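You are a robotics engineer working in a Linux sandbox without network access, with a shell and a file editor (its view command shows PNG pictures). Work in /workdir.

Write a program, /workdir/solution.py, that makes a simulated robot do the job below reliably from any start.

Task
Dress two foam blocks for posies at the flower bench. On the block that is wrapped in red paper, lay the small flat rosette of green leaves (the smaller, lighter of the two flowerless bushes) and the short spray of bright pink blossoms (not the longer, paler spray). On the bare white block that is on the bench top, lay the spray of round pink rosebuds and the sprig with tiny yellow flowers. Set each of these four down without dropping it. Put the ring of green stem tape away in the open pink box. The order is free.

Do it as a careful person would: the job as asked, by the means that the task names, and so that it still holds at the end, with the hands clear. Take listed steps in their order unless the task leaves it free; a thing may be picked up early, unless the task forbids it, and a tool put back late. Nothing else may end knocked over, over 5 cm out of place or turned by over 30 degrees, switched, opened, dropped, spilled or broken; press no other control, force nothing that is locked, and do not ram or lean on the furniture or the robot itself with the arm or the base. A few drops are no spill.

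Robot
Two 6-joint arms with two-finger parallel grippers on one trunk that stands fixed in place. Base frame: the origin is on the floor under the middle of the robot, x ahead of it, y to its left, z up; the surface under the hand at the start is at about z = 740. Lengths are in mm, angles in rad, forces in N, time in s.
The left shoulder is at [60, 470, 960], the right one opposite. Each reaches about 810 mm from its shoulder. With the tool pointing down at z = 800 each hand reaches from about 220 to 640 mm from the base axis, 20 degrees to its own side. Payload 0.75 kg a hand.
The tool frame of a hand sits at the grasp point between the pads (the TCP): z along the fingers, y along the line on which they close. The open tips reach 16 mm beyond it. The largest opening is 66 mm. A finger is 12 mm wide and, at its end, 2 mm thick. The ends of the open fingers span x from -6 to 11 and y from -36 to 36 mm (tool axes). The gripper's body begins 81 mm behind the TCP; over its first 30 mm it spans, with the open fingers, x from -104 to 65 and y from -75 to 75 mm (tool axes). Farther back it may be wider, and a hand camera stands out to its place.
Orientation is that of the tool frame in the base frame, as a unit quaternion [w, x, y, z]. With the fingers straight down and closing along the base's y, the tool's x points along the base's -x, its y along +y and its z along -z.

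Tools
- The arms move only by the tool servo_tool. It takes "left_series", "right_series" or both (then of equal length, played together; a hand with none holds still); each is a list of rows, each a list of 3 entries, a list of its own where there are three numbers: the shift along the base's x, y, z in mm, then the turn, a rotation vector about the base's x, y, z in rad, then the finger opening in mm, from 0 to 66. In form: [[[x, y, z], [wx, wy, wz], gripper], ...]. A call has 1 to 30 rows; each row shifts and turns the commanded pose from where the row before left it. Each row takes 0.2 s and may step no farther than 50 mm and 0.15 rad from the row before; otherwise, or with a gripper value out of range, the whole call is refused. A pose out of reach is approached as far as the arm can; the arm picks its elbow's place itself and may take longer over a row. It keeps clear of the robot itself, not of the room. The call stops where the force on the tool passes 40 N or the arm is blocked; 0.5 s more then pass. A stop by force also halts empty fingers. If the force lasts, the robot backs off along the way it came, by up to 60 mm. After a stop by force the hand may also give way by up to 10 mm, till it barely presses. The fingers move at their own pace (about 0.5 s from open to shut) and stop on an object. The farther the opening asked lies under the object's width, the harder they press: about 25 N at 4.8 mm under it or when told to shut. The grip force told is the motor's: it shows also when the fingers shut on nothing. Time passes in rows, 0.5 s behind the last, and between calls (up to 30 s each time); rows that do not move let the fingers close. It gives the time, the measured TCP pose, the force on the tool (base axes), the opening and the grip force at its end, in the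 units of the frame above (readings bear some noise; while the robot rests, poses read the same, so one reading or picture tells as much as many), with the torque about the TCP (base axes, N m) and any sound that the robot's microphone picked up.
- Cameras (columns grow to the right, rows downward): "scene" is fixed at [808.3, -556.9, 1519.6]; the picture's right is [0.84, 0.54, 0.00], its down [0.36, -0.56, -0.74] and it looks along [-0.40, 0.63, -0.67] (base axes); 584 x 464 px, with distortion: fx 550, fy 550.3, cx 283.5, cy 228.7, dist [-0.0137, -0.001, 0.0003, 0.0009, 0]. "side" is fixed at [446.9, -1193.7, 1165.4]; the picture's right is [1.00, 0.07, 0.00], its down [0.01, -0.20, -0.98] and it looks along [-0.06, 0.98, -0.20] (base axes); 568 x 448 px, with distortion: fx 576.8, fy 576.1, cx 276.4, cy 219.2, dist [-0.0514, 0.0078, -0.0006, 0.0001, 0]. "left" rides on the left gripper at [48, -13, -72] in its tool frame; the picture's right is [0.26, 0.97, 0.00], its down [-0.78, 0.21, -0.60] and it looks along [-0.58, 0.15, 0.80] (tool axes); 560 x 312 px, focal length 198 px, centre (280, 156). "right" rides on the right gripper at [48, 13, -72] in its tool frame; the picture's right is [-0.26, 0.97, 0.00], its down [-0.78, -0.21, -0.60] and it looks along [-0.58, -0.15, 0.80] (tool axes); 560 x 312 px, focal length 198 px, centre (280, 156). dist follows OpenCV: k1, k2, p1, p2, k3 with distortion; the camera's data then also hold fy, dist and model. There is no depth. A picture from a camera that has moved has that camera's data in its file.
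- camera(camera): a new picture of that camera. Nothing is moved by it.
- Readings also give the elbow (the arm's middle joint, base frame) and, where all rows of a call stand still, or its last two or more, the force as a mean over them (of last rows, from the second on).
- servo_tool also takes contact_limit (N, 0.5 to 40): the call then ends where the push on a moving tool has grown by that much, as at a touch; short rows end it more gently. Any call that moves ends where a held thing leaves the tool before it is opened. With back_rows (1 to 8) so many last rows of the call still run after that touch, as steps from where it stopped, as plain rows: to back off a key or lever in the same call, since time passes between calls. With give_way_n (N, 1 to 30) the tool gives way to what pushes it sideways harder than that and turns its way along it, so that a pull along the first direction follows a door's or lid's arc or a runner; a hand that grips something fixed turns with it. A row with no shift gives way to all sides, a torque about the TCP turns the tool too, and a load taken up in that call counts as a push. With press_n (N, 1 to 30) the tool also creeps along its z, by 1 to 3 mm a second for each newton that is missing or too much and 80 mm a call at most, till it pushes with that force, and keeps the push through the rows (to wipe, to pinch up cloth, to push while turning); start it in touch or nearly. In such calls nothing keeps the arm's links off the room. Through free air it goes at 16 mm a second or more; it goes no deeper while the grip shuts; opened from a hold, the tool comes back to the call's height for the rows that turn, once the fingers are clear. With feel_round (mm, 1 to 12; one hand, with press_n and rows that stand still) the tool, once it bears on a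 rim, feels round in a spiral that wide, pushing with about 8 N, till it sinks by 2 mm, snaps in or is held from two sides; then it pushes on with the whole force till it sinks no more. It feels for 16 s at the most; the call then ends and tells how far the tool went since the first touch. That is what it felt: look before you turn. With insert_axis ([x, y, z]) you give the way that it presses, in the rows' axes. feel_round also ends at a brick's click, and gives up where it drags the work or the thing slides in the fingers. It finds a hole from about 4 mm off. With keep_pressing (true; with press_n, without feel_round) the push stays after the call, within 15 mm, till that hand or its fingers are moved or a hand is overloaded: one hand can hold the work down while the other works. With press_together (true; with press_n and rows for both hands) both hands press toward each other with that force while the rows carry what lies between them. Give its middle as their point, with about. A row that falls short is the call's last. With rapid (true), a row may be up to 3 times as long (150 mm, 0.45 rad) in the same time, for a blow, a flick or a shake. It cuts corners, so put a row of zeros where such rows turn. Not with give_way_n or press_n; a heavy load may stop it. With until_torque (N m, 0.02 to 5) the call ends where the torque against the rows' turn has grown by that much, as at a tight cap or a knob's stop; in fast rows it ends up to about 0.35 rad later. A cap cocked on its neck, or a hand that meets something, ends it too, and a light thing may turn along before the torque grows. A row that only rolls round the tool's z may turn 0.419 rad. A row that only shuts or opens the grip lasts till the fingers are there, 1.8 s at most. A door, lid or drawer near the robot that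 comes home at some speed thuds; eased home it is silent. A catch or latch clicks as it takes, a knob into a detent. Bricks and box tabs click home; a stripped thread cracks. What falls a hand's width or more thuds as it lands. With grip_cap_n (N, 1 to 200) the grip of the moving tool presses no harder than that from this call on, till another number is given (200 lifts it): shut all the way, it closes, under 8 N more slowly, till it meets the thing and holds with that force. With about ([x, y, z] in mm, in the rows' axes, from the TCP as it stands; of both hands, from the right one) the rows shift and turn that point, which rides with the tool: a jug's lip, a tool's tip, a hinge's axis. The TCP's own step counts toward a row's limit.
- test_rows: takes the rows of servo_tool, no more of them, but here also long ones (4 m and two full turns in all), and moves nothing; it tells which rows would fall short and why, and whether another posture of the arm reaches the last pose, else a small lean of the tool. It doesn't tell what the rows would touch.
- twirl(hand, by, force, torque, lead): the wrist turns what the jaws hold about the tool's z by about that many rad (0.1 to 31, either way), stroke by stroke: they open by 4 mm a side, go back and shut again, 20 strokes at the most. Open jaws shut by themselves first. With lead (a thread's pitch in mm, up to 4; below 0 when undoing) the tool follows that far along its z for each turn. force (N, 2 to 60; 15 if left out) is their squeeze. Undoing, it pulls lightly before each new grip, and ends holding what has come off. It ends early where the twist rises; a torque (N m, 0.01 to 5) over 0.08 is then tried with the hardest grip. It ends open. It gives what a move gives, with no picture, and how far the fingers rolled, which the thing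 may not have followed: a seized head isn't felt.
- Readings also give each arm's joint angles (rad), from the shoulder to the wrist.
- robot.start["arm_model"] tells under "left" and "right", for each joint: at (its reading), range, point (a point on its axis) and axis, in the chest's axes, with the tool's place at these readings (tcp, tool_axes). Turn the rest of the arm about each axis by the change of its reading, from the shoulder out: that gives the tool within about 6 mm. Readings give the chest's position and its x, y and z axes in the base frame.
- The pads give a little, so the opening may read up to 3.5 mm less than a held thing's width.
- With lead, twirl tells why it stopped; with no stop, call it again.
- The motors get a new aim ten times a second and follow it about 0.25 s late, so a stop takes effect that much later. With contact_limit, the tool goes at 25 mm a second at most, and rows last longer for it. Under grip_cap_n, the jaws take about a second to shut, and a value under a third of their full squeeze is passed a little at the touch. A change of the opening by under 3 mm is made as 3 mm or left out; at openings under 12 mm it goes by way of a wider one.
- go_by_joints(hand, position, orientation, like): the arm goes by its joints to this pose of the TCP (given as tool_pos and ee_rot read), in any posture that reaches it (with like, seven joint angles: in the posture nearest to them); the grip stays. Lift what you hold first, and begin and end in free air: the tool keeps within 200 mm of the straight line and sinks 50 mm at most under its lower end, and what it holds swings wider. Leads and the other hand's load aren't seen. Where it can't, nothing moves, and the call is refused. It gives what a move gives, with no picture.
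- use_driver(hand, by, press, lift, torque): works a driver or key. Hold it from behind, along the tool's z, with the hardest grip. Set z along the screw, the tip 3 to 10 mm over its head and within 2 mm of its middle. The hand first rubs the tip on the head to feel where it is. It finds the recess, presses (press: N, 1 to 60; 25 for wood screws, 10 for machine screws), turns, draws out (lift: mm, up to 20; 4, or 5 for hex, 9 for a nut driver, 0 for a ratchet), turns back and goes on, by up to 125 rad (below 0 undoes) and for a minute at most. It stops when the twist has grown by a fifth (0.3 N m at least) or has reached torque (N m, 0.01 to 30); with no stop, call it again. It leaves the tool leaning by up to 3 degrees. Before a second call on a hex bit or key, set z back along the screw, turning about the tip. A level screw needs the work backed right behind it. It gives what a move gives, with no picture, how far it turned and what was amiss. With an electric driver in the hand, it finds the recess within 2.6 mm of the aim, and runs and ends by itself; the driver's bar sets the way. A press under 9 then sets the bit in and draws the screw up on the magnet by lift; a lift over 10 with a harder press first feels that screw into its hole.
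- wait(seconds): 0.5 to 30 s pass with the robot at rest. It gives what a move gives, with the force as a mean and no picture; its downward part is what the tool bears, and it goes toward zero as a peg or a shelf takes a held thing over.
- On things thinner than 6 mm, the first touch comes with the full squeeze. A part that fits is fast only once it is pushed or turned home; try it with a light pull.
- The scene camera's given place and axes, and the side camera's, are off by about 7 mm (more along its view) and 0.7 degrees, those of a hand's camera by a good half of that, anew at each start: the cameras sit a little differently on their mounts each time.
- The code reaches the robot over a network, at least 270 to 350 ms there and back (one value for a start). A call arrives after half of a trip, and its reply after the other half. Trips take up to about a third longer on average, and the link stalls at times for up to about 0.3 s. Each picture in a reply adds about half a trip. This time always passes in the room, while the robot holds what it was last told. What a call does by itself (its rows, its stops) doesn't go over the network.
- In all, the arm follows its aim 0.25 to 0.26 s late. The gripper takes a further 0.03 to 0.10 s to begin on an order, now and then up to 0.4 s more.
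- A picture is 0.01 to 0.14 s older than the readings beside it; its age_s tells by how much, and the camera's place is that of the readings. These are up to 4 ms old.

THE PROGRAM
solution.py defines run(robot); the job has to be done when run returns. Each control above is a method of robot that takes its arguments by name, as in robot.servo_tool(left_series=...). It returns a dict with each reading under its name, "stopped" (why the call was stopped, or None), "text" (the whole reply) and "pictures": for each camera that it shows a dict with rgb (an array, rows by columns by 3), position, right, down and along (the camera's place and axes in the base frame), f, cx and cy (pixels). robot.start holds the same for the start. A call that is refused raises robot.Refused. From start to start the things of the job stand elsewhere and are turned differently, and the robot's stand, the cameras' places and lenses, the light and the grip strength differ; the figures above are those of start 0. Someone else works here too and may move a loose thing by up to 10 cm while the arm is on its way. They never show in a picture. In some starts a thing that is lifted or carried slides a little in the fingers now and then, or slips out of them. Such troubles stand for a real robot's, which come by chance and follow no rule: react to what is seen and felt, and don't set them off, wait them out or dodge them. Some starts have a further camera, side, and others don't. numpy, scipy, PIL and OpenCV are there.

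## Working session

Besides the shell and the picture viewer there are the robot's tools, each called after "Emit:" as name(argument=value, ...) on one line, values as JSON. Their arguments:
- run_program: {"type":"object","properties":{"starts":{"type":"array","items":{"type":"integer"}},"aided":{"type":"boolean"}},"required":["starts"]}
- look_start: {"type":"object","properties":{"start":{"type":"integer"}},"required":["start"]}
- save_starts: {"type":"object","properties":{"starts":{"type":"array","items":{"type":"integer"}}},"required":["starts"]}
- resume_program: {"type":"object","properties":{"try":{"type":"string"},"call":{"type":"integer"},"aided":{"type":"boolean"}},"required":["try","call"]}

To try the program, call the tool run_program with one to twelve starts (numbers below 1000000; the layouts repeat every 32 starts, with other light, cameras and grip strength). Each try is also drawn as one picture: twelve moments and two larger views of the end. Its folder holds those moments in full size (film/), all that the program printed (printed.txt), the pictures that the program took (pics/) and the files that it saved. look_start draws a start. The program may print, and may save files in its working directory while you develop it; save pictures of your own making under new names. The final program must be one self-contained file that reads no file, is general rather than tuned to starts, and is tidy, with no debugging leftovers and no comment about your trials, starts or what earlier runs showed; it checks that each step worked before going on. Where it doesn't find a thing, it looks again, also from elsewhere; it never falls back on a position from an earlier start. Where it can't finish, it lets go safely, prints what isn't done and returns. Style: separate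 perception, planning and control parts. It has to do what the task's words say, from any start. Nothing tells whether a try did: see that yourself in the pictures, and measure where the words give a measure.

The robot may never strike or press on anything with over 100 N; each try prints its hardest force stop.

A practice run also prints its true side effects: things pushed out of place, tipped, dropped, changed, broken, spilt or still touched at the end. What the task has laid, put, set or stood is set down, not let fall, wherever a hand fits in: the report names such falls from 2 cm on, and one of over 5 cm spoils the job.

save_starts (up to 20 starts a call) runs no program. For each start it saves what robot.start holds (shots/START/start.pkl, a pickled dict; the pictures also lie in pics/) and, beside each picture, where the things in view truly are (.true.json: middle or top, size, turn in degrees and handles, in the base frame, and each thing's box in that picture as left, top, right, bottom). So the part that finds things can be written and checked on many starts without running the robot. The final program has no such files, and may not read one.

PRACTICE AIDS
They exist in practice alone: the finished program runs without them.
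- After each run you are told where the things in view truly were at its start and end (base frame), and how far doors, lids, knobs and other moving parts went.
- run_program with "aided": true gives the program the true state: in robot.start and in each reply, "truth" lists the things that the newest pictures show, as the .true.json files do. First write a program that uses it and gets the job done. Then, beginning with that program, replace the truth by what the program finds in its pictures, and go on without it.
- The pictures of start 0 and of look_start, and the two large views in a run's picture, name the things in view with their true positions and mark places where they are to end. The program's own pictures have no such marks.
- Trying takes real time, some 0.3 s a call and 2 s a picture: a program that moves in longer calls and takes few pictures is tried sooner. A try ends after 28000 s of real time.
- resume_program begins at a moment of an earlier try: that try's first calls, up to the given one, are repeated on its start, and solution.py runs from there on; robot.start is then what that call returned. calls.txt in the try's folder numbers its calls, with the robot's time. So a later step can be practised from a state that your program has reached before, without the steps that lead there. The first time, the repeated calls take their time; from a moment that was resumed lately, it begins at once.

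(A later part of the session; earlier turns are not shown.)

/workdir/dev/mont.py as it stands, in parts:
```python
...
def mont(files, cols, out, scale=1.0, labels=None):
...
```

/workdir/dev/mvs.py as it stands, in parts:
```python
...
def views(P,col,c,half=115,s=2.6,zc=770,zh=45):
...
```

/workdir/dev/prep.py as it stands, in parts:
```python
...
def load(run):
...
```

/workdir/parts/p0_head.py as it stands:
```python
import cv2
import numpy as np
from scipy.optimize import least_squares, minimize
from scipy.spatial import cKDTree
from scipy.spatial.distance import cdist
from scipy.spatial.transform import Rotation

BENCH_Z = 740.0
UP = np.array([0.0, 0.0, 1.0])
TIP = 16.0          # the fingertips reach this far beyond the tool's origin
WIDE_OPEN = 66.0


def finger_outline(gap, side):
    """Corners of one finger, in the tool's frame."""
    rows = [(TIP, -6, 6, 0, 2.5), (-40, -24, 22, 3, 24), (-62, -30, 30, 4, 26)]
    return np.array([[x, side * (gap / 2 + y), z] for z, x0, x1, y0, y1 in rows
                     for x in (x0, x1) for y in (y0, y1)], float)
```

View /workdir/view/m0.png

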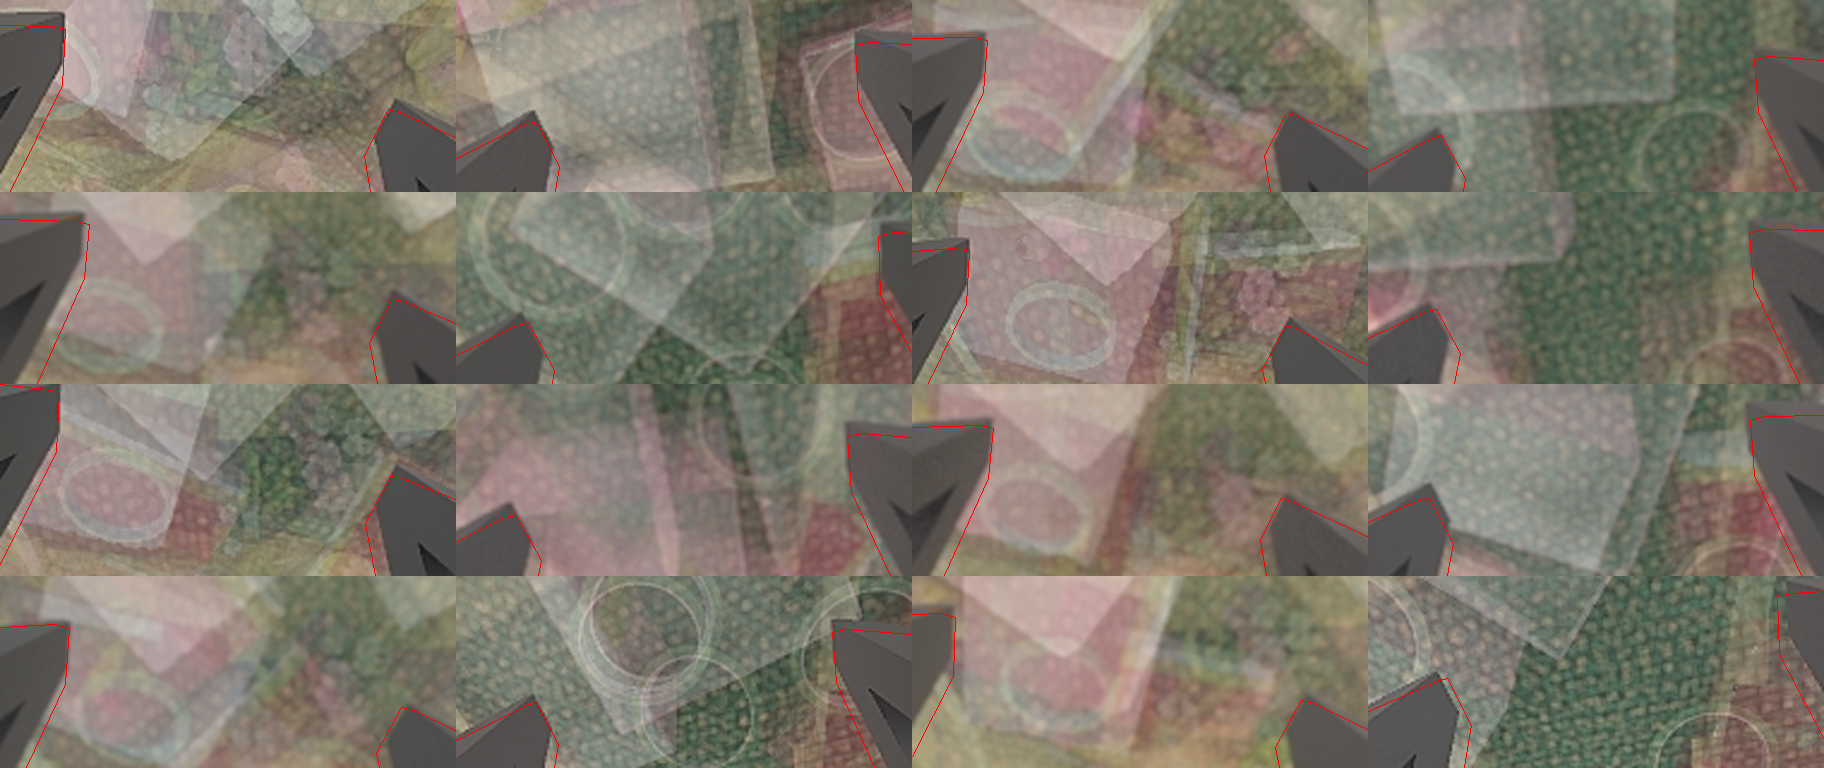

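```bash
cd /workdir; ls; ls dev dev/parts; cat dev/parts/p0_head.py dev/parts/p1_geometry.py
```

```text
dev
parts
pics
runs
shots
solution.py
start0
view
dev:
__pycache__
clean.py
clouds1.pkl
collect.py
core.py
fitm.py
lib0.py
lib1.py
mk.sh
mont.py
mvs.py
prep.py
sfm.py
t1.py
tab.py
trial.pyls: cannot access 'dev/parts': No such file or directory
cat: dev/parts/p0_head.py: No such file or directory
cat: dev/parts/p1_geometry.py: No such file or directory
```

```bash
cd /workdir; cat dev/parts/p2_camera.py dev/parts/p6_arm.py; cat dev/collect.py dev/prep.py dev/mont.py
```

```text
import pickle,time
def eye_pose(arm,point,yaw,lean,toward,dist):
    r=tool_axes(yaw,lean,toward);m=arm.calibration.camera_in_tool()
    ray=r@m.r@unit([0,-0.36,1])
    return Pose(np.array(point)-ray*dist-r@m.p,r)
def run(robot):
    T={t['name']:t for t in robot.start['truth']}
    arms={h:Arm(robot,h) for h in('left','right')}
    out={'start':robot.start};truth={}
    d=np.radians
    def shot(arm):
        r=robot.camera(camera=arm.hand)
        for t in r['truth']:truth[t['name']]=t
        return dict(pic=r['pictures'][arm.hand],q=arm.joints,gap=arm.gap,truth=dict(truth))
    # x,y,z,yaw,lean,toward
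    R=[(330,-130,970,50,0,0),(300,-200,950,0,0,0),(370,-130,960,-70,25,60),(330,-270,980,90,15,-90),(430,-190,950,170,25,20)]
    L=[(400,260,980,-150,20,-30),(380,150,960,-60,0,0),(330,290,1000,0,0,0),(380,380,960,70,20,-100),(420,330,950,110,25,30),(560,230,960,-20,10,-20)]
    for h,P in(('right',R),('left',L)):
        arm=arms[h];out[h]=[]
        for x,y,z,yaw,lean,tw in P:
            t=Pose([x,y,z],tool_axes(d(yaw),d(lean),d(tw)))
            assert arm.slack(t)>0,(h,x,y)
            arm.swing(t);out[h].append(shot(arm))
        if h=='right':arm.swing(Pose([330,-430,1000],tool_axes(0)))
    arm=arms['left']
    views=[View(s['pic'],s['q'],s['gap']) for s in out['left']]
    print(arm.calibration.start_from(views),arm.calibration.doubt,arm.calibration.errors.round(3))
    for n in ['bright blossom spray','mimosa sprig','light leafy bush','rosebud spray']:
        if n not in truth:continue
        c=np.array(truth[n]['centre']);b=arm.kinematics.bearing(c);out[n]=[]
        for off in(-60,60):
            for lean in range(0,50,5):
                t=eye_pose(arm,c,b+d(off),d(lean),b,235)
                if arm.slack(t)>0.08:break
            arm.swing(t);out[n].append(shot(arm))
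    pickle.dump(out,open('data.pkl','wb'))
import sys,pickle,glob,time; sys.path.insert(0,'/workdir/dev')
from core import *
def load(run):
    D=pickle.load(open(f'{run}/data.pkl','rb'));out={'start':D['start'],'truth':{}}
    for h in('left','right'):
        K=Kinematics(D['start'],h);c=Calibration(K,D['start'],h)
        V=[View(s['pic'],s['q'],s['gap']) for s in D[h]]
        t=time.time();ok=c.start_from(V)
        print(run,h,ok,round(c.doubt,2),len(c.pairs),np.degrees(c.errors[1:6]).round(1),c.errors[6:9].round(1),c.errors[12].round(1),round(time.time()-t,1))
        out[h]=c
    for k,L in D.items():
        if k=='start':continue
        for s in L:out['truth'].update(s['truth'])
        if k in('left','right'):continue
        out[k]=[View(s['pic'],s['q'],s['gap']) for s in L]
        for v in out[k]:out['left'].locate(v)
    return out
if __name__=='__main__':
    for run in sys.argv[1:]:
        pickle.dump(load(run),open(f'{run}/prep.pkl','wb'))
import sys, cv2, numpy as np
def mont(files, cols, out, scale=1.0, labels=None):
    ims=[]
    for i,f in enumerate(files):
        im=cv2.imread(f) if isinstance(f,str) else f
        if im is None: im=np.zeros((100,100,3),np.uint8)
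        if scale!=1: im=cv2.resize(im,None,fx=scale,fy=scale,interpolation=cv2.INTER_CUBIC if scale>1 else cv2.INTER_AREA)
        im=im.copy()
        if labels: cv2.putText(im,str(labels[i]),(4,16),0,0.5,(0,255,255),1)
        ims.append(im)
    H=max(i.shape[0] for i in ims);W=max(i.shape[1] for i in ims)
    rows=(len(ims)+cols-1)//cols
    M=np.zeros((rows*H,cols*W,3),np.uint8)
    for k,im in enumerate(ims):
        r,c=divmod(k,cols);M[r*H:r*H+im.shape[0],c*W:c*W+im.shape[1]]=im
    cv2.imwrite(out,M)cat: dev/parts/p2_camera.py: No such file or directory
cat: dev/parts/p6_arm.py: No such file or directory
```

```bash
cd /workdir; ls parts view runs; cat dev/mk.sh; cat parts/p0_head.py parts/p1_geometry.py
```

```text
parts:
p0_head.py
p1_geometry.py
p2_camera.py
p6_arm.py

runs:
003_start1
004_start1
004_start5
005_start1
006_start1
007_start1
008_start0
008_start1
008_start2
008_start3
008_start4
008_start6
008_start7
008_start9

view:
m0.png
m1.png
cd /workdir; cat parts/p*.py > dev/core.py
import cv2
import numpy as np
from scipy.optimize import least_squares, minimize
from scipy.spatial import cKDTree
from scipy.spatial.distance import cdist
from scipy.spatial.transform import Rotation

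BENCH_Z = 740.0
UP = np.array([0.0, 0.0, 1.0])
TIP = 16.0          # the fingertips reach this far beyond the tool's origin
WIDE_OPEN = 66.0


def finger_outline(gap, side):
    """Corners of one finger, in the tool's frame."""
    rows = [(TIP, -6, 6, 0, 2.5), (-40, -24, 22, 3, 24), (-62, -30, 30, 4, 26)]
    return np.array([[x, side * (gap / 2 + y), z] for z, x0, x1, y0, y1 in rows
                     for x in (x0, x1) for y in (y0, y1)], float)


# ======================================================================================
# Geometry and kinematics
# ======================================================================================

def unit(v):
    v = np.asarray(v, float)
    return v / np.linalg.norm(v, axis=-1, keepdims=True)


def rotation(vector):
    return cv2.Rodrigues(np.asarray(vector, float))[0]


def turn_between(r_from, r_to):
    return Rotation.from_matrix(r_to @ r_from.T).as_rotvec()


def yawed(angle):
    return rotation([0.0, 0.0, angle])


def heading(angle):
    return np.array([np.cos(angle), np.sin(angle), 0.0])


def wrapped(angle):
    return (angle + np.pi) % (2 * np.pi) - np.pi


def signed_angle(u, v, axis):
    return np.arctan2(axis @ np.cross(u, v), u @ v - (u @ axis) * (v @ axis))


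def nearest_rotation(matrix):
    u, _, vt = np.linalg.svd(matrix)
    return u @ vt


class Pose:
    """A frame: the columns of `r` are its axes, `p` is its origin."""

    def __init__(self, p, r=None):
        self.p = np.array(p, float)
        self.r = np.eye(3) if r is None else np.array(r, float)

    def __matmul__(self, other):
        return Pose(self.place(other.p), self.r @ other.r)

    def inverse(self):
        return Pose(-self.r.T @ self.p, self.r.T)

    def place(self, points):
        return np.asarray(points) @ self.r.T + self.p

    def local(self, points):
        return (np.asarray(points) - self.p) @ self.r

    def shifted(self, shift):
        return Pose(self.p + shift, self.r)

    @property
    def yaw(self):
        return np.arctan2(self.r[1, 0] - self.r[0, 1], self.r[0, 0] + self.r[1, 1])


def tool_axes(yaw, lean=0.0, lean_toward=0.0):
    """Fingers down with the camera facing `yaw`, then leant so that they point outward."""
    down = np.diag([-1.0, 1.0, -1.0])
    return rotation(heading(lean_toward - np.pi / 2) * lean) @ yawed(yaw) @ down


class Kinematics:
    """One arm (base, shoulder, elbow and a spherical wrist), from the robot's own model."""

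    JOINTS = [0, 1, 3, 4, 5, 6]

    def __init__(self, start, hand):
        model = start["arm_model"][hand]
        chest = np.array(start["chest position"])
        self.at = np.array(model["at"])[self.JOINTS]
        self.limits = np.array(model["range"])[self.JOINTS]
        self.points = np.array(model["point"])[self.JOINTS] + chest
        self.axes = unit(np.array(model["axis"])[self.JOINTS])
        self.home = Pose(model["tcp"] + chest, nearest_rotation(np.array(model["tool_axes"]).T))
        self.shoulder, elbow, wrist = self.points[[1, 2, 4]]
        self.upper_arm = np.linalg.norm(elbow - self.shoulder)
        self.forearm = np.linalg.norm(wrist - elbow)
        self.wrist_in_tool = self.home.local(wrist)
        self.home_angles = self._arm_angles(wrist)

    def _arm_angles(self, wrist):
        d = wrist - self.shoulder
        a, b, c = self.upper_arm, self.forearm, np.linalg.norm(d)
        if not abs(a - b) < c < a + b:
            return None
        rise = np.arcsin(d[2] / c) + np.arccos((a * a + c * c - b * b) / (2 * a * c))
        bend = np.arccos((a * a + b * b - c * c) / (2 * a * b))
        return np.array([np.sign(self.axes[0, 2]) * np.arctan2(d[1], d[0]), -rise, -bend])

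    def _turn(self, joint, angle):
        return rotation(self.axes[joint] * (angle - self.at[joint]))

    def forward(self, q):
        r, p = np.eye(3), np.zeros(3)
        for joint, point in enumerate(self.points):
            turn = self._turn(joint, q[joint])
            r, p = r @ turn, r @ (point - turn @ point) + p
        return Pose(p, r) @ self.home

    def inverse(self, pose):
        """Joint angles with the elbow up and the wrist bent down; None if too far away."""
        angles = self._arm_angles(pose.place(self.wrist_in_tool))
        if angles is None:
            return None
        q = np.r_[self.at[:3] + angles - self.home_angles, 0.0, 0.0, 0.0]
        arm = self._turn(0, q[0]) @ self._turn(1, q[1]) @ self._turn(2, q[2])
        wrist = arm.T @ pose.r @ self.home.r.T
        roll, pitch, spin = self.axes[3:]
        q[4] = np.arccos(np.clip(roll @ wrist @ spin, -1, 1))
        q[3] = self.at[3] + signed_angle(self._turn(4, q[4]) @ spin, wrist @ spin, roll)
        rest = (self._turn(3, q[3]) @ self._turn(4, q[4])).T @ wrist
        q[5] = self.at[5] + signed_angle(pitch, rest @ pitch, spin)
        return wrapped(q)

    def slack(self, q):
        """How far (rad) a posture is from the limits, a straight elbow and a straight wrist."""
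        if q is None:
            return -1.0
        to_limits = min((q - self.limits[:, 0]).min(), (self.limits[:, 1] - q).min())
        return min(to_limits, (q[2] - 0.3) / 2, q[4] - 0.15, 1.7 - abs(q[3]))

    def bearing(self, point):
        return np.arctan2(point[1] - self.shoulder[1], point[0] - self.shoulder[0])
```

```bash
cd /workdir; cat parts/p2_camera.py parts/p6_arm.py
```

```text
# ======================================================================================
# Perception: hand-camera views and their calibration against the bench top
# ======================================================================================

class View:
    """A hand-camera picture; `pose` is the camera's frame (right, down, along)."""

    def __init__(self, picture, joints, gap):
        self.rgb = np.ascontiguousarray(picture["rgb"])
        self.focal = picture["f"]
        self.centre = np.array([picture["cx"], picture["cy"]]) - 0.5
        self.joints, self.gap = joints, gap
        self.pose = self.tool = self.clear = None
        self.maps = {}

    def project(self, points, pose=None):
        local = (pose or self.pose).local(points)
        return self.centre + self.focal * local[..., :2] / np.maximum(local[..., 2:], 1e-3)

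    def rays(self, pixels, pose=None):
        flat = (pixels - self.centre) / self.focal
        return np.concatenate([flat, np.ones_like(flat[..., :1])], -1) @ (pose or self.pose).r.T

    def on_level(self, pixels, z, pose=None):
        eye, rays = (pose or self.pose).p, self.rays(pixels, pose)
        return eye + rays * (z - eye[2]) / np.minimum(rays[..., 2:], -1e-3)

    def mask_fingers(self):
        """Marks the pixels that the hand's own fingers leave clear."""
        hidden = np.zeros(self.rgb.shape[:2], np.uint8)
        for side in (-1, 1):
            corners = self.project(self.tool.place(finger_outline(self.gap, side)))
            hull = cv2.convexHull(np.clip(corners, -3000, 3000).astype(np.int32))
            cv2.fillConvexPoly(hidden, hull, 1)
        self.clear = cv2.dilate(hidden, np.ones((7, 7), np.uint8)) == 0
        self.maps = {}


class Calibration:
    """The joints' zero errors and the camera's mounting error of one arm.

    They are found from marks on the bench top, which must fall on the same spot in all views.
    """

    SPREAD = np.r_[1e-4, 0.015, 0.015, [0.05] * 3, [3.0] * 3, [0.006] * 3, 2.0]
    PATCH, GRAIN = 280.0, 1.0

    def __init__(self, kinematics, start, hand):
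        self.kinematics = kinematics
        picture = start["pictures"][hand]
        axes = np.array([picture["right"], picture["down"], picture["along"]]).T
        self.mount = kinematics.home.inverse() @ Pose(picture["position"], nearest_rotation(axes))
        self.errors = np.zeros(len(self.SPREAD))
        self.views, self.marks, self.pairs = [], [], []
        self.doubt = np.inf

    @property
    def joint_errors(self):
        return self.errors[:6]

    def tool(self, joints, errors=None):
        """The true tool frame, in a frame in which the bench top lies at BENCH_Z."""
        errors = self.errors if errors is None else errors
        return self.kinematics.forward(joints + errors[:6]).shifted(UP * errors[12])

    def joints_for(self, tool):
        q = self.kinematics.inverse(tool.shifted(-UP * self.errors[12]))
        return None if q is None else q - self.joint_errors

    def camera_in_tool(self, errors=None):
        errors = self.errors if errors is None else errors
        return Pose(self.mount.p + errors[6:9], rotation(errors[9:12]) @ self.mount.r)

    def locate(self, view):
        view.tool = self.tool(view.joints)
        view.pose = view.tool @ self.camera_in_tool()
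        view.mask_fingers()

    def _find_marks(self, view):
        """Features of the picture as seen from straight above: (pixels, descriptors)."""
        ticks = np.arange(-self.PATCH, self.PATCH, self.GRAIN)
        corner = view.pose.p[:2] + 80 * view.pose.r[:2, 2] - self.PATCH
        x, y = np.meshgrid(ticks + self.PATCH + corner[0], ticks + self.PATCH + corner[1])
        ground = np.stack([x, y, np.full_like(x, BENCH_Z)], -1)
        pixels = view.project(ground).astype(np.float32)
        grey = cv2.cvtColor(view.rgb, cv2.COLOR_RGB2GRAY)
        grey = (255 * (grey / 255.0) ** 0.7).astype(np.uint8)
        flat = cv2.remap(grey, pixels, None, cv2.INTER_CUBIC)
        usable = cv2.remap(view.clear.astype(np.uint8), pixels, None, cv2.INTER_NEAREST)
        usable[np.linalg.norm(ground - view.pose.p, axis=-1) > 420] = 0
        sift = cv2.SIFT_create(2500, contrastThreshold=0.012)
        found = sift.detect(flat, cv2.erode(usable, np.ones((11, 11), np.uint8)))
        found = list({mark.pt: mark for mark in found}.values())
        if len(found) < 20:
            return np.zeros((0, 2)), np.zeros((0, 128), np.float32)
        for mark in found:
            mark.angle = 0
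        found, descriptors = sift.compute(flat, found)
        spots = np.array([mark.pt for mark in found]) * self.GRAIN + corner
        return view.project(np.c_[spots, np.full(len(spots), BENCH_Z)]), descriptors

    def _match(self, i, j, reach):
        """Marks common to two views that lie within `reach` mm and agree with a plane."""
        (pixels_i, looks_i), (pixels_j, looks_j) = self.marks[i], self.marks[j]
        if min(len(pixels_i), len(pixels_j)) < 20:
            return None
        spots_i = self.views[i].on_level(pixels_i, BENCH_Z)[:, :2]
        spots_j = self.views[j].on_level(pixels_j, BENCH_Z)[:, :2]
        unlike = (looks_i ** 2).sum(1)[:, None] + (looks_j ** 2).sum(1) - 2 * looks_i @ looks_j.T
        unlike[cdist(spots_i, spots_j) > reach] = 600.0 ** 2
        best = unlike.argmin(1)
        first, second = np.partition(unlike, 1, axis=1)[:, :2].T
        mutual = unlike.argmin(0)[best] == np.arange(len(best))
        good = np.flatnonzero((first < 0.6 * second) & (first < 260.0 ** 2) & mutual)
        if len(good) < 12:
            return None
        _, planar = cv2.findHomography(spots_i[good], spots_j[best[good]], cv2.RANSAC, 1.5)
        if planar is None or planar.sum() < 12:
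            return None
        good = good[planar[:, 0] > 0]
        good = good[np.linspace(0, len(good) - 1, min(len(good), 40)).astype(int)]
        return i, j, pixels_i[good], pixels_j[best[good]]

    def _misfit(self, errors):
        mount = self.camera_in_tool(errors)
        poses = [self.tool(view.joints, errors) @ mount for view in self.views]
        parts = [errors / self.SPREAD * 0.7]
        for i, j, pixels_i, pixels_j in self.pairs:
            spots = self.views[i].on_level(pixels_i, BENCH_Z, poses[i])
            parts.append((self.views[j].project(spots, poses[j]) - pixels_j).ravel())
        return np.concatenate(parts)

    def _solve(self):
        count = len(self.SPREAD)

        def loss_of(scale):
            def misfit(errors):
                values = self._misfit(errors)
                pixels = values[count:]
                values[count:] = np.sign(pixels) * scale * np.sqrt(np.log1p((pixels / scale) ** 2))
                return values
            return misfit

        for scale in (8.0, 0.8) if self.doubt > 1 else (0.8,):
            self.errors = least_squares(loss_of(scale), self.errors, x_scale=self.SPREAD,
                                        max_nfev=30).x
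        self.doubt = np.median(np.abs(self._misfit(self.errors)[count:]))

    def start_from(self, views):
        """Calibrates anew from a set of overlapping views; tells whether they agree."""
        self.views, self.doubt = list(views), np.inf
        for reach in (90.0, 8.0):
            for view in self.views:
                self.locate(view)
            self.marks = [self._find_marks(view) for view in self.views]
            pairs = [self._match(i, j, reach) for i in range(len(views)) for j in range(i)]
            self.pairs = [pair for pair in pairs if pair]
            if len(self.pairs) < 4:
                return False
            self._solve()
        for view in self.views:
            self.locate(view)
        return self.doubt < 0.6


# ======================================================================================
# Control: moving one arm
# ======================================================================================

HAND_CORNERS = np.array([[x, y, z] for x, y, z in
                         [(0, 36, TIP), (0, -36, TIP), (65, 35, -62), (65, -35, -62),
                          (-104, 25, -85), (-104, -25, -85), (30, 75, -75), (30, -75, -75),
                          (-30, 75, -75), (-30, -75, -75)]], float)


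class Arm:
    """Moves one arm to true poses, making up for its zero errors, sag and friction."""

    def __init__(self, robot, hand):
        self.robot, self.hand = robot, hand
        self.kinematics = Kinematics(robot.start, hand)
        self.calibration = Calibration(self.kinematics, robot.start, hand)
        self.reply = robot.start
        self.aim = self.kinematics.home
        self.opening = WIDE_OPEN

    def reading(self, name):
        return np.array(self.reply[f"{self.hand}_{name}"], float)

    @property
    def joints(self):
        return self.reading("joint angles")[Kinematics.JOINTS]

    @property
    def gap(self):
        return float(self.reading("finger_gap"))

    @property
    def tool(self):
        return self.calibration.tool(self.joints)

    def slack(self, tool):
        return self.kinematics.slack(self.calibration.joints_for(tool))

    def follow(self, path, rest=1, **options):
        """Sends the aim along poses (as the motors read them); False if the robot stopped."""
        path = list(path)
        path += [path[-1] if path else self.aim] * rest
        for first in range(0, len(path), 30):
            rows = []
            for pose in path[first:first + 30]:
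                rows.append([(pose.p - self.aim.p).tolist(),
                             turn_between(self.aim.r, pose.r).tolist(), float(self.opening)])
                self.aim = pose
            self.reply = self.robot.servo_tool(**{f"{self.hand}_series": rows}, **options)
            if self.reply["stopped"]:
                self.aim = self.kinematics.forward(self.joints)
                return False
        return True

    def shift(self, shift, turn=(0.0, 0.0, 0.0), step=25.0, **options):
        shift, turn = np.asarray(shift, float), np.asarray(turn, float)
        count = int(max(np.linalg.norm(shift) / step, np.linalg.norm(turn) / 0.1)) + 1
        parts = np.arange(1, count + 1) / count
        return self.follow([Pose(self.aim.p + shift * part, rotation(turn * part) @ self.aim.r)
                            for part in parts], **options)

    def toward(self, target, **options):
        """Moves straight by what is missing between the true pose and the target."""
        tool = self.tool
        return self.shift(target.p - tool.p, turn_between(tool.r, target.r), **options)

    def swing(self, target, load=None, step=35.0):
        """Goes by the joints, with the hand and its load no lower than at the path's ends."""
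        corners = HAND_CORNERS if load is None else np.vstack([HAND_CORNERS, load])
        goal = self.calibration.joints_for(target)
        for _ in range(3):
            begin = self.joints
            lag = self.aim.p - self.kinematics.forward(begin).p
            parts = np.linspace(0, 1, 241)
            poses = [self.kinematics.forward(begin + (goal - begin) * part) for part in parts]
            lows = np.array([pose.place(corners)[:, 2].min() for pose in poses])
            lifts = np.maximum(lows[0] + (lows[-1] - lows[0]) * parts - lows, 0)
            path, last = [], self.aim
            for pose, part, lift in zip(poses, parts, lifts):
                pose = pose.shifted(UP * lift + lag * (1 - part))
                if (part == 1 or np.linalg.norm(pose.p - last.p) > step
                        or np.linalg.norm(turn_between(last.r, pose.r)) > 0.115):
                    path.append(pose)
                    last = pose
            if self.follow(path):
                return True
            if load is not None and self.gap < 0.5:
                return False
            step *= 0.5
        return False

    def grip(self, opening, **options):
        self.opening = opening
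        return self.follow([], rest=2, **options)

    def look(self):
        picture = self.robot.camera(camera=self.hand)["pictures"][self.hand]
        view = View(picture, self.joints, self.gap)
        self.calibration.locate(view)
        return view
```

```bash
cd /workdir; cat dev/trial.py; cat dev/clean.py; cat dev/fitm.py | head -60
```

```text
from lib1 import *
NOM={'rosebud spray':([407,479,756],11,26),'light leafy bush':([287,261,766],-178,2),'mimosa sprig':([590,68,759],-91,33),'bright blossom spray':([735,269,766],-90,9)}
rad=np.radians
def Rz(a):return Rot.from_rotvec([0,0,a]).as_matrix()
def tr(r,name):
    for t in r['truth']:
        if t['name']==name:return np.array(t['centre'],float),t['yaw'],t['tilt']
def wrap(a):return (a+180)%360-180
def trial(L,name,tag,tip,az,op,tilt=0,tdir=0,cap=None,pic=False,back=None):
    r=L.robot.camera(camera='scene') if tr(L.r,name) is None else L.r
    c,yaw,tl=tr(r,name);c0,y0,t0=NOM[name]
    if abs(tl-t0)>5 or np.linalg.norm(c-c0)>60: print(tag,'SKIP',c,yaw,tl);return
    G=Rz(rad(wrap(yaw-y0)));R0=frame(rad(tilt),rad(tdir),rad(az));p0=np.array(tip,float)-R0[:,2]*16
    p=G@(p0-c0)+c;p[2]=p0[2];R=G@R0
    up=-R[:,2] if back is None else np.array(back,float)
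    L.g=op;s=[]
    def note(k,ref,off=0):
        t=tr(L.r,name)
        if t is None:s.append(k+':?');return
        d=t[0]-ref[0]-off;s.append(f"{k}:{d[0]:.0f},{d[1]:.0f},{d[2]:.0f} y{wrap(t[1]-ref[1]):.0f} t{t[2]-ref[2]}");return t
    if np.linalg.norm(L.true()[0]-p)>110 or np.linalg.norm(Rot.from_matrix(L.R@R.T).as_rotvec())>0.5:
        L.line(np.array([0,0,max(0,860-L.p[2])]))
        try:L.fly(p+up*75,R)
        except AssertionError: print(tag,'no IK');return
    else: L.toward(p+up*75,R)
    L.toward(p+up*45,R)
    L.robot.camera(camera='scene') if tr(L.r,name) is None else 0
    L.toward(p+up*12,R,step=11);L.toward(p,R,step=6)
    e=L.true()[0]-p;ref=(c,yaw,tl);note('in',ref);F=L.r['left_wrist_force'][2]
    L.grip(0,**({'grip_cap_n':cap} if cap else {}));g=L.r['left_finger_gap'];t1=note('shut',ref);a=L.true()[0]
    if pic:L.shot()
    ok=L.line(np.array([0,0,30.]),step=10) and L.line(np.array([0,0,35.]),step=20)
    if ok and L.r['left_finger_gap']>0.5:
        note('up',t1,L.true()[0]-a)
        L.line(np.array([-60,0,0.]),step=30,hold=0);L.line(np.array([60,0,0.]),step=30)
        note('shk',t1,L.true()[0]-a);s.append(f"gap {g}>{L.r['left_finger_gap']}")
        L.toward(p0+[0,0,20],R0,step=15);L.toward(p0+[0,0,1+max(0,e[2])],R0,step=8)
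        L.grip(op);t2=note('open',NOM[name]);L.line(up*40,step=10);L.line(up*40,step=20);note('out',t2)
    else: s.append(f'LOST gap {g}');L.grip(op);L.line(up*40,step=20);note('out',ref)
    print(tag,'e',e.round(0),f'Fz{F:.0f}','|'.join(s))
import sys; sys.path.insert(0,'/workdir/dev')
from sfm import *
from lib1 import sfm2cal
from scipy.spatial import cKDTree
def top(P,col,c,hx,hy,s=4.0,height=False,zr=(740,800)):
    im=np.full((int(2*hy*s),int(2*hx*s),3),30,np.uint8)
    for k in range(int((c[0]-hx)//20+1)*20,int(c[0]+hx),20):
        x=int((k-c[0]+hx)*s);im[:,x]=70;cv2.putText(im,str(k),(x+1,10),0,.36,(255,255,255))
    for k in range(int((c[1]-hy)//20+1)*20,int(c[1]+hy),20):
        y=min(int((c[1]+hy-k)*s),im.shape[0]-1);im[y]=70;cv2.putText(im,str(k),(0,y),0,.36,(255,255,255))
    cc=cv2.applyColorMap(np.clip((P[:,2]-zr[0])/(zr[1]-zr[0])*255,0,255).astype(np.uint8)[:,None],cv2.COLORMAP_TURBO)[:,0] if height else np.clip(col[:,::-1]*1.2,0,255)
    for i in np.argsort(P[:,2]):
        x=int((P[i,0]-c[0]+hx)*s);y=int((c[1]+hy-P[i,1])*s)
        if x>0 and y>0: im[y-1:y+2,x-1:x+2]=cc[i]
    if height:
        for j,z in enumerate(range(zr[0],zr[1]+1,10)):
            cv2.putText(im,str(z),(30+j*34,im.shape[0]-5),0,.45,[int(v) for v in cv2.applyColorMap(np.uint8([[(z-zr[0])/(zr[1]-zr[0])*255]]),cv2.COLORMAP_TURBO)[0,0]])
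    return im
def inpoly(P,poly):
    poly=np.array(poly,np.float32);return np.array([cv2.pointPolygonTest(poly,(float(p[0]),float(p[1])),False)>0 for p in P])
if __name__=='__main__':
    cl=pickle.load(open('runs/004_start1/clouds.pkl','rb'));out={}
    for n,(P,col,c) in cl.items():
        hsv=cv2.cvtColor(col[None].astype(np.uint8),cv2.COLOR_RGB2HSV)[0].astype(float);h,s,v=hsv.T;h=h*2
        if n.startswith('rose'): k=(((h>60)&(h<140)&(s>55))|(((h>320)|(h<20))&(s>45)))&inpoly(P,[(335,410),(420,400),(480,570),(450,580),(335,500)])&(P[:,2]<792)
        if n.startswith('light'): k=(h>60)&(h<125)&(s>70)&(np.hypot(P[:,0]-287,P[:,1]-261)<80)
        if n.startswith('mim'): k=(((h>50)&(h<140)&(s>60))|((h>38)&(s>200))|(((h>335)|(h<15))&(s<150)&(np.hypot(P[:,0]-575,P[:,1]-45)<10)))&inpoly(P,[(525,0),(600,-10),(655,70),(610,145),(530,110)])
        if n.startswith('bri'): k=~((h>290)&(h<335)&(v<125)&(s>110))&~((h>25)&(h<48)&(s>100)&(P[:,0]<700))&~((h>345)&(s>170))&inpoly(P,[(650,240),(690,205),(740,195),(810,180),(815,195),(765,230),(755,345),(735,345),(660,310)])
        P=P[k];col=col[k]
        d=cKDTree(P).query(P,12)[0][:,-1];k=d<2.2
        out[n]=(sfm2cal(P[k]),col[k],c);print(n,k.sum())
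    pickle.dump(out,open('dev/clouds1.pkl','wb'))
    from mont import mont
    ims=[]
    for hgt in(0,1):
      for n,c in(('rosebud spray',(405,490)),('mimosa sprig',(592,70)),('bright blossom spray',(730,268))):
        ims.append(top(*out[n][:2],c,78,82,3.7,hgt,(740,810)))
    mont(ims,3,'view/m0.png')
import sys; sys.path.insert(0,'/workdir/dev')
from sfm import *
run=sys.argv[1]
st,log=pickle.load(open(f'{run}/log.pkl','rb'));t,C,cnt,mask=pickle.load(open(f'{run}/poses.pkl','rb'))
K=Kin(st,'left');cp,cR=cam_in_tool(st,'left');cR=ortho_n(cR)
Q=np.array([np.array(r['left_joint angles'])[K.k] for n,r,s,c in log])
P0=[cam(s['pictures']['left']) for n,r,s,c in log]
cps=np.array([R_of(r['left_ee_rot']).T@(p[0]-r['left_tool_pos']) for (n,r,s,c),p in zip(log,P0)])
print('cam in tool',cps.mean(0),cps.std(0), 'fk-read',np.std([K.fk(q)[0]-l[1]['left_tool_pos'] for q,l in zip(Q,log)],0))
ok=cnt>100
Js=[K.fk(q,True) for q in Q]
def model(x,i,sag):
    q=Q[i];p,R,J=Js[i]
    dq=x[:6]/100
    if sag:
        c=-R[:,2]*110
        tau=-(J[2]+np.cross(J[3:].T,c)[:,2])
        dq=dq+tau*x[16:22]/30000
    d=J@dq
    E=Rot.from_rotvec(d[3:]).as_matrix()
    tc=np.array(log[i][1]['left_tool_pos']);Rt=R_of(log[i][1]['left_ee_rot'])
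    tt=tc+d[:3]+E@(P0[i][0]-tc+Rt@x[6:9])
    CC=E@Rt@Rot.from_rotvec(x[9:12]/100).as_matrix()@Rt.T@ortho_n(P0[i][1])
    G=Rot.from_rotvec([0,0,x[14]/100]).as_matrix();o=np.array([450,250,740])
    return (G@(tt-o))*(1+x[15]/100)+o+[x[12],x[13],0],G@CC
sig=np.r_[[.01,3,3,3,3,3],[3]*3,[.5]*3,[30]*4,[3]*6]
for sag in (1,0):
    def res(x):
        o=[]
        for i in np.where(ok)[0]:
            a,B=model(x,i,sag);o.append(np.r_[t[i]-a,200*Rot.from_matrix(C[i]@B.T).as_rotvec()])
        return np.r_[np.ravel(o)/0.4,x/sig]
    r=least_squares(res,np.zeros(22))
    e=r.fun[:-22].reshape(-1,6)*.4
    print('dq deg',np.degrees(r.x[:6]/100).round(2),'cam',r.x[6:9].round(1),np.degrees(r.x[9:12]/100).round(2),'gauge',r.x[12:16].round(1),'sag',r.x[16:].round(2))
    print('rms mm',e[:,:3].std(0).round(2),'deg',np.degrees(e[:,3:].std(0)/200).round(2))
np.save(f'{run}/calib.npy',r.x)
```

```bash
cd /workdir; cat > dev/show.py <<'E'
import sys,pickle; sys.path.insert(0,'/workdir/dev')
from core import *
from mont import mont
def L(s): return pickle.load(open(f'/workdir/runs/008_start{s}/prep.pkl','rb'))
def bgr(v): return v.rgb[...,::-1].copy()
PL=['bright blossom spray','mimosa sprig','light leafy bush','rosebud spray']
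E
python -c "
import sys; sys.path.insert(0,'dev')
from show import *
D=L(0)
ims=[bgr(v) for v in D['left'].views]+[bgr(v) for n in PL for v in D[n]]+[bgr(v) for v in D['right'].views[:1]]
mont(ims,3,'view/m0.png')
"
```

```text
(no output)
```

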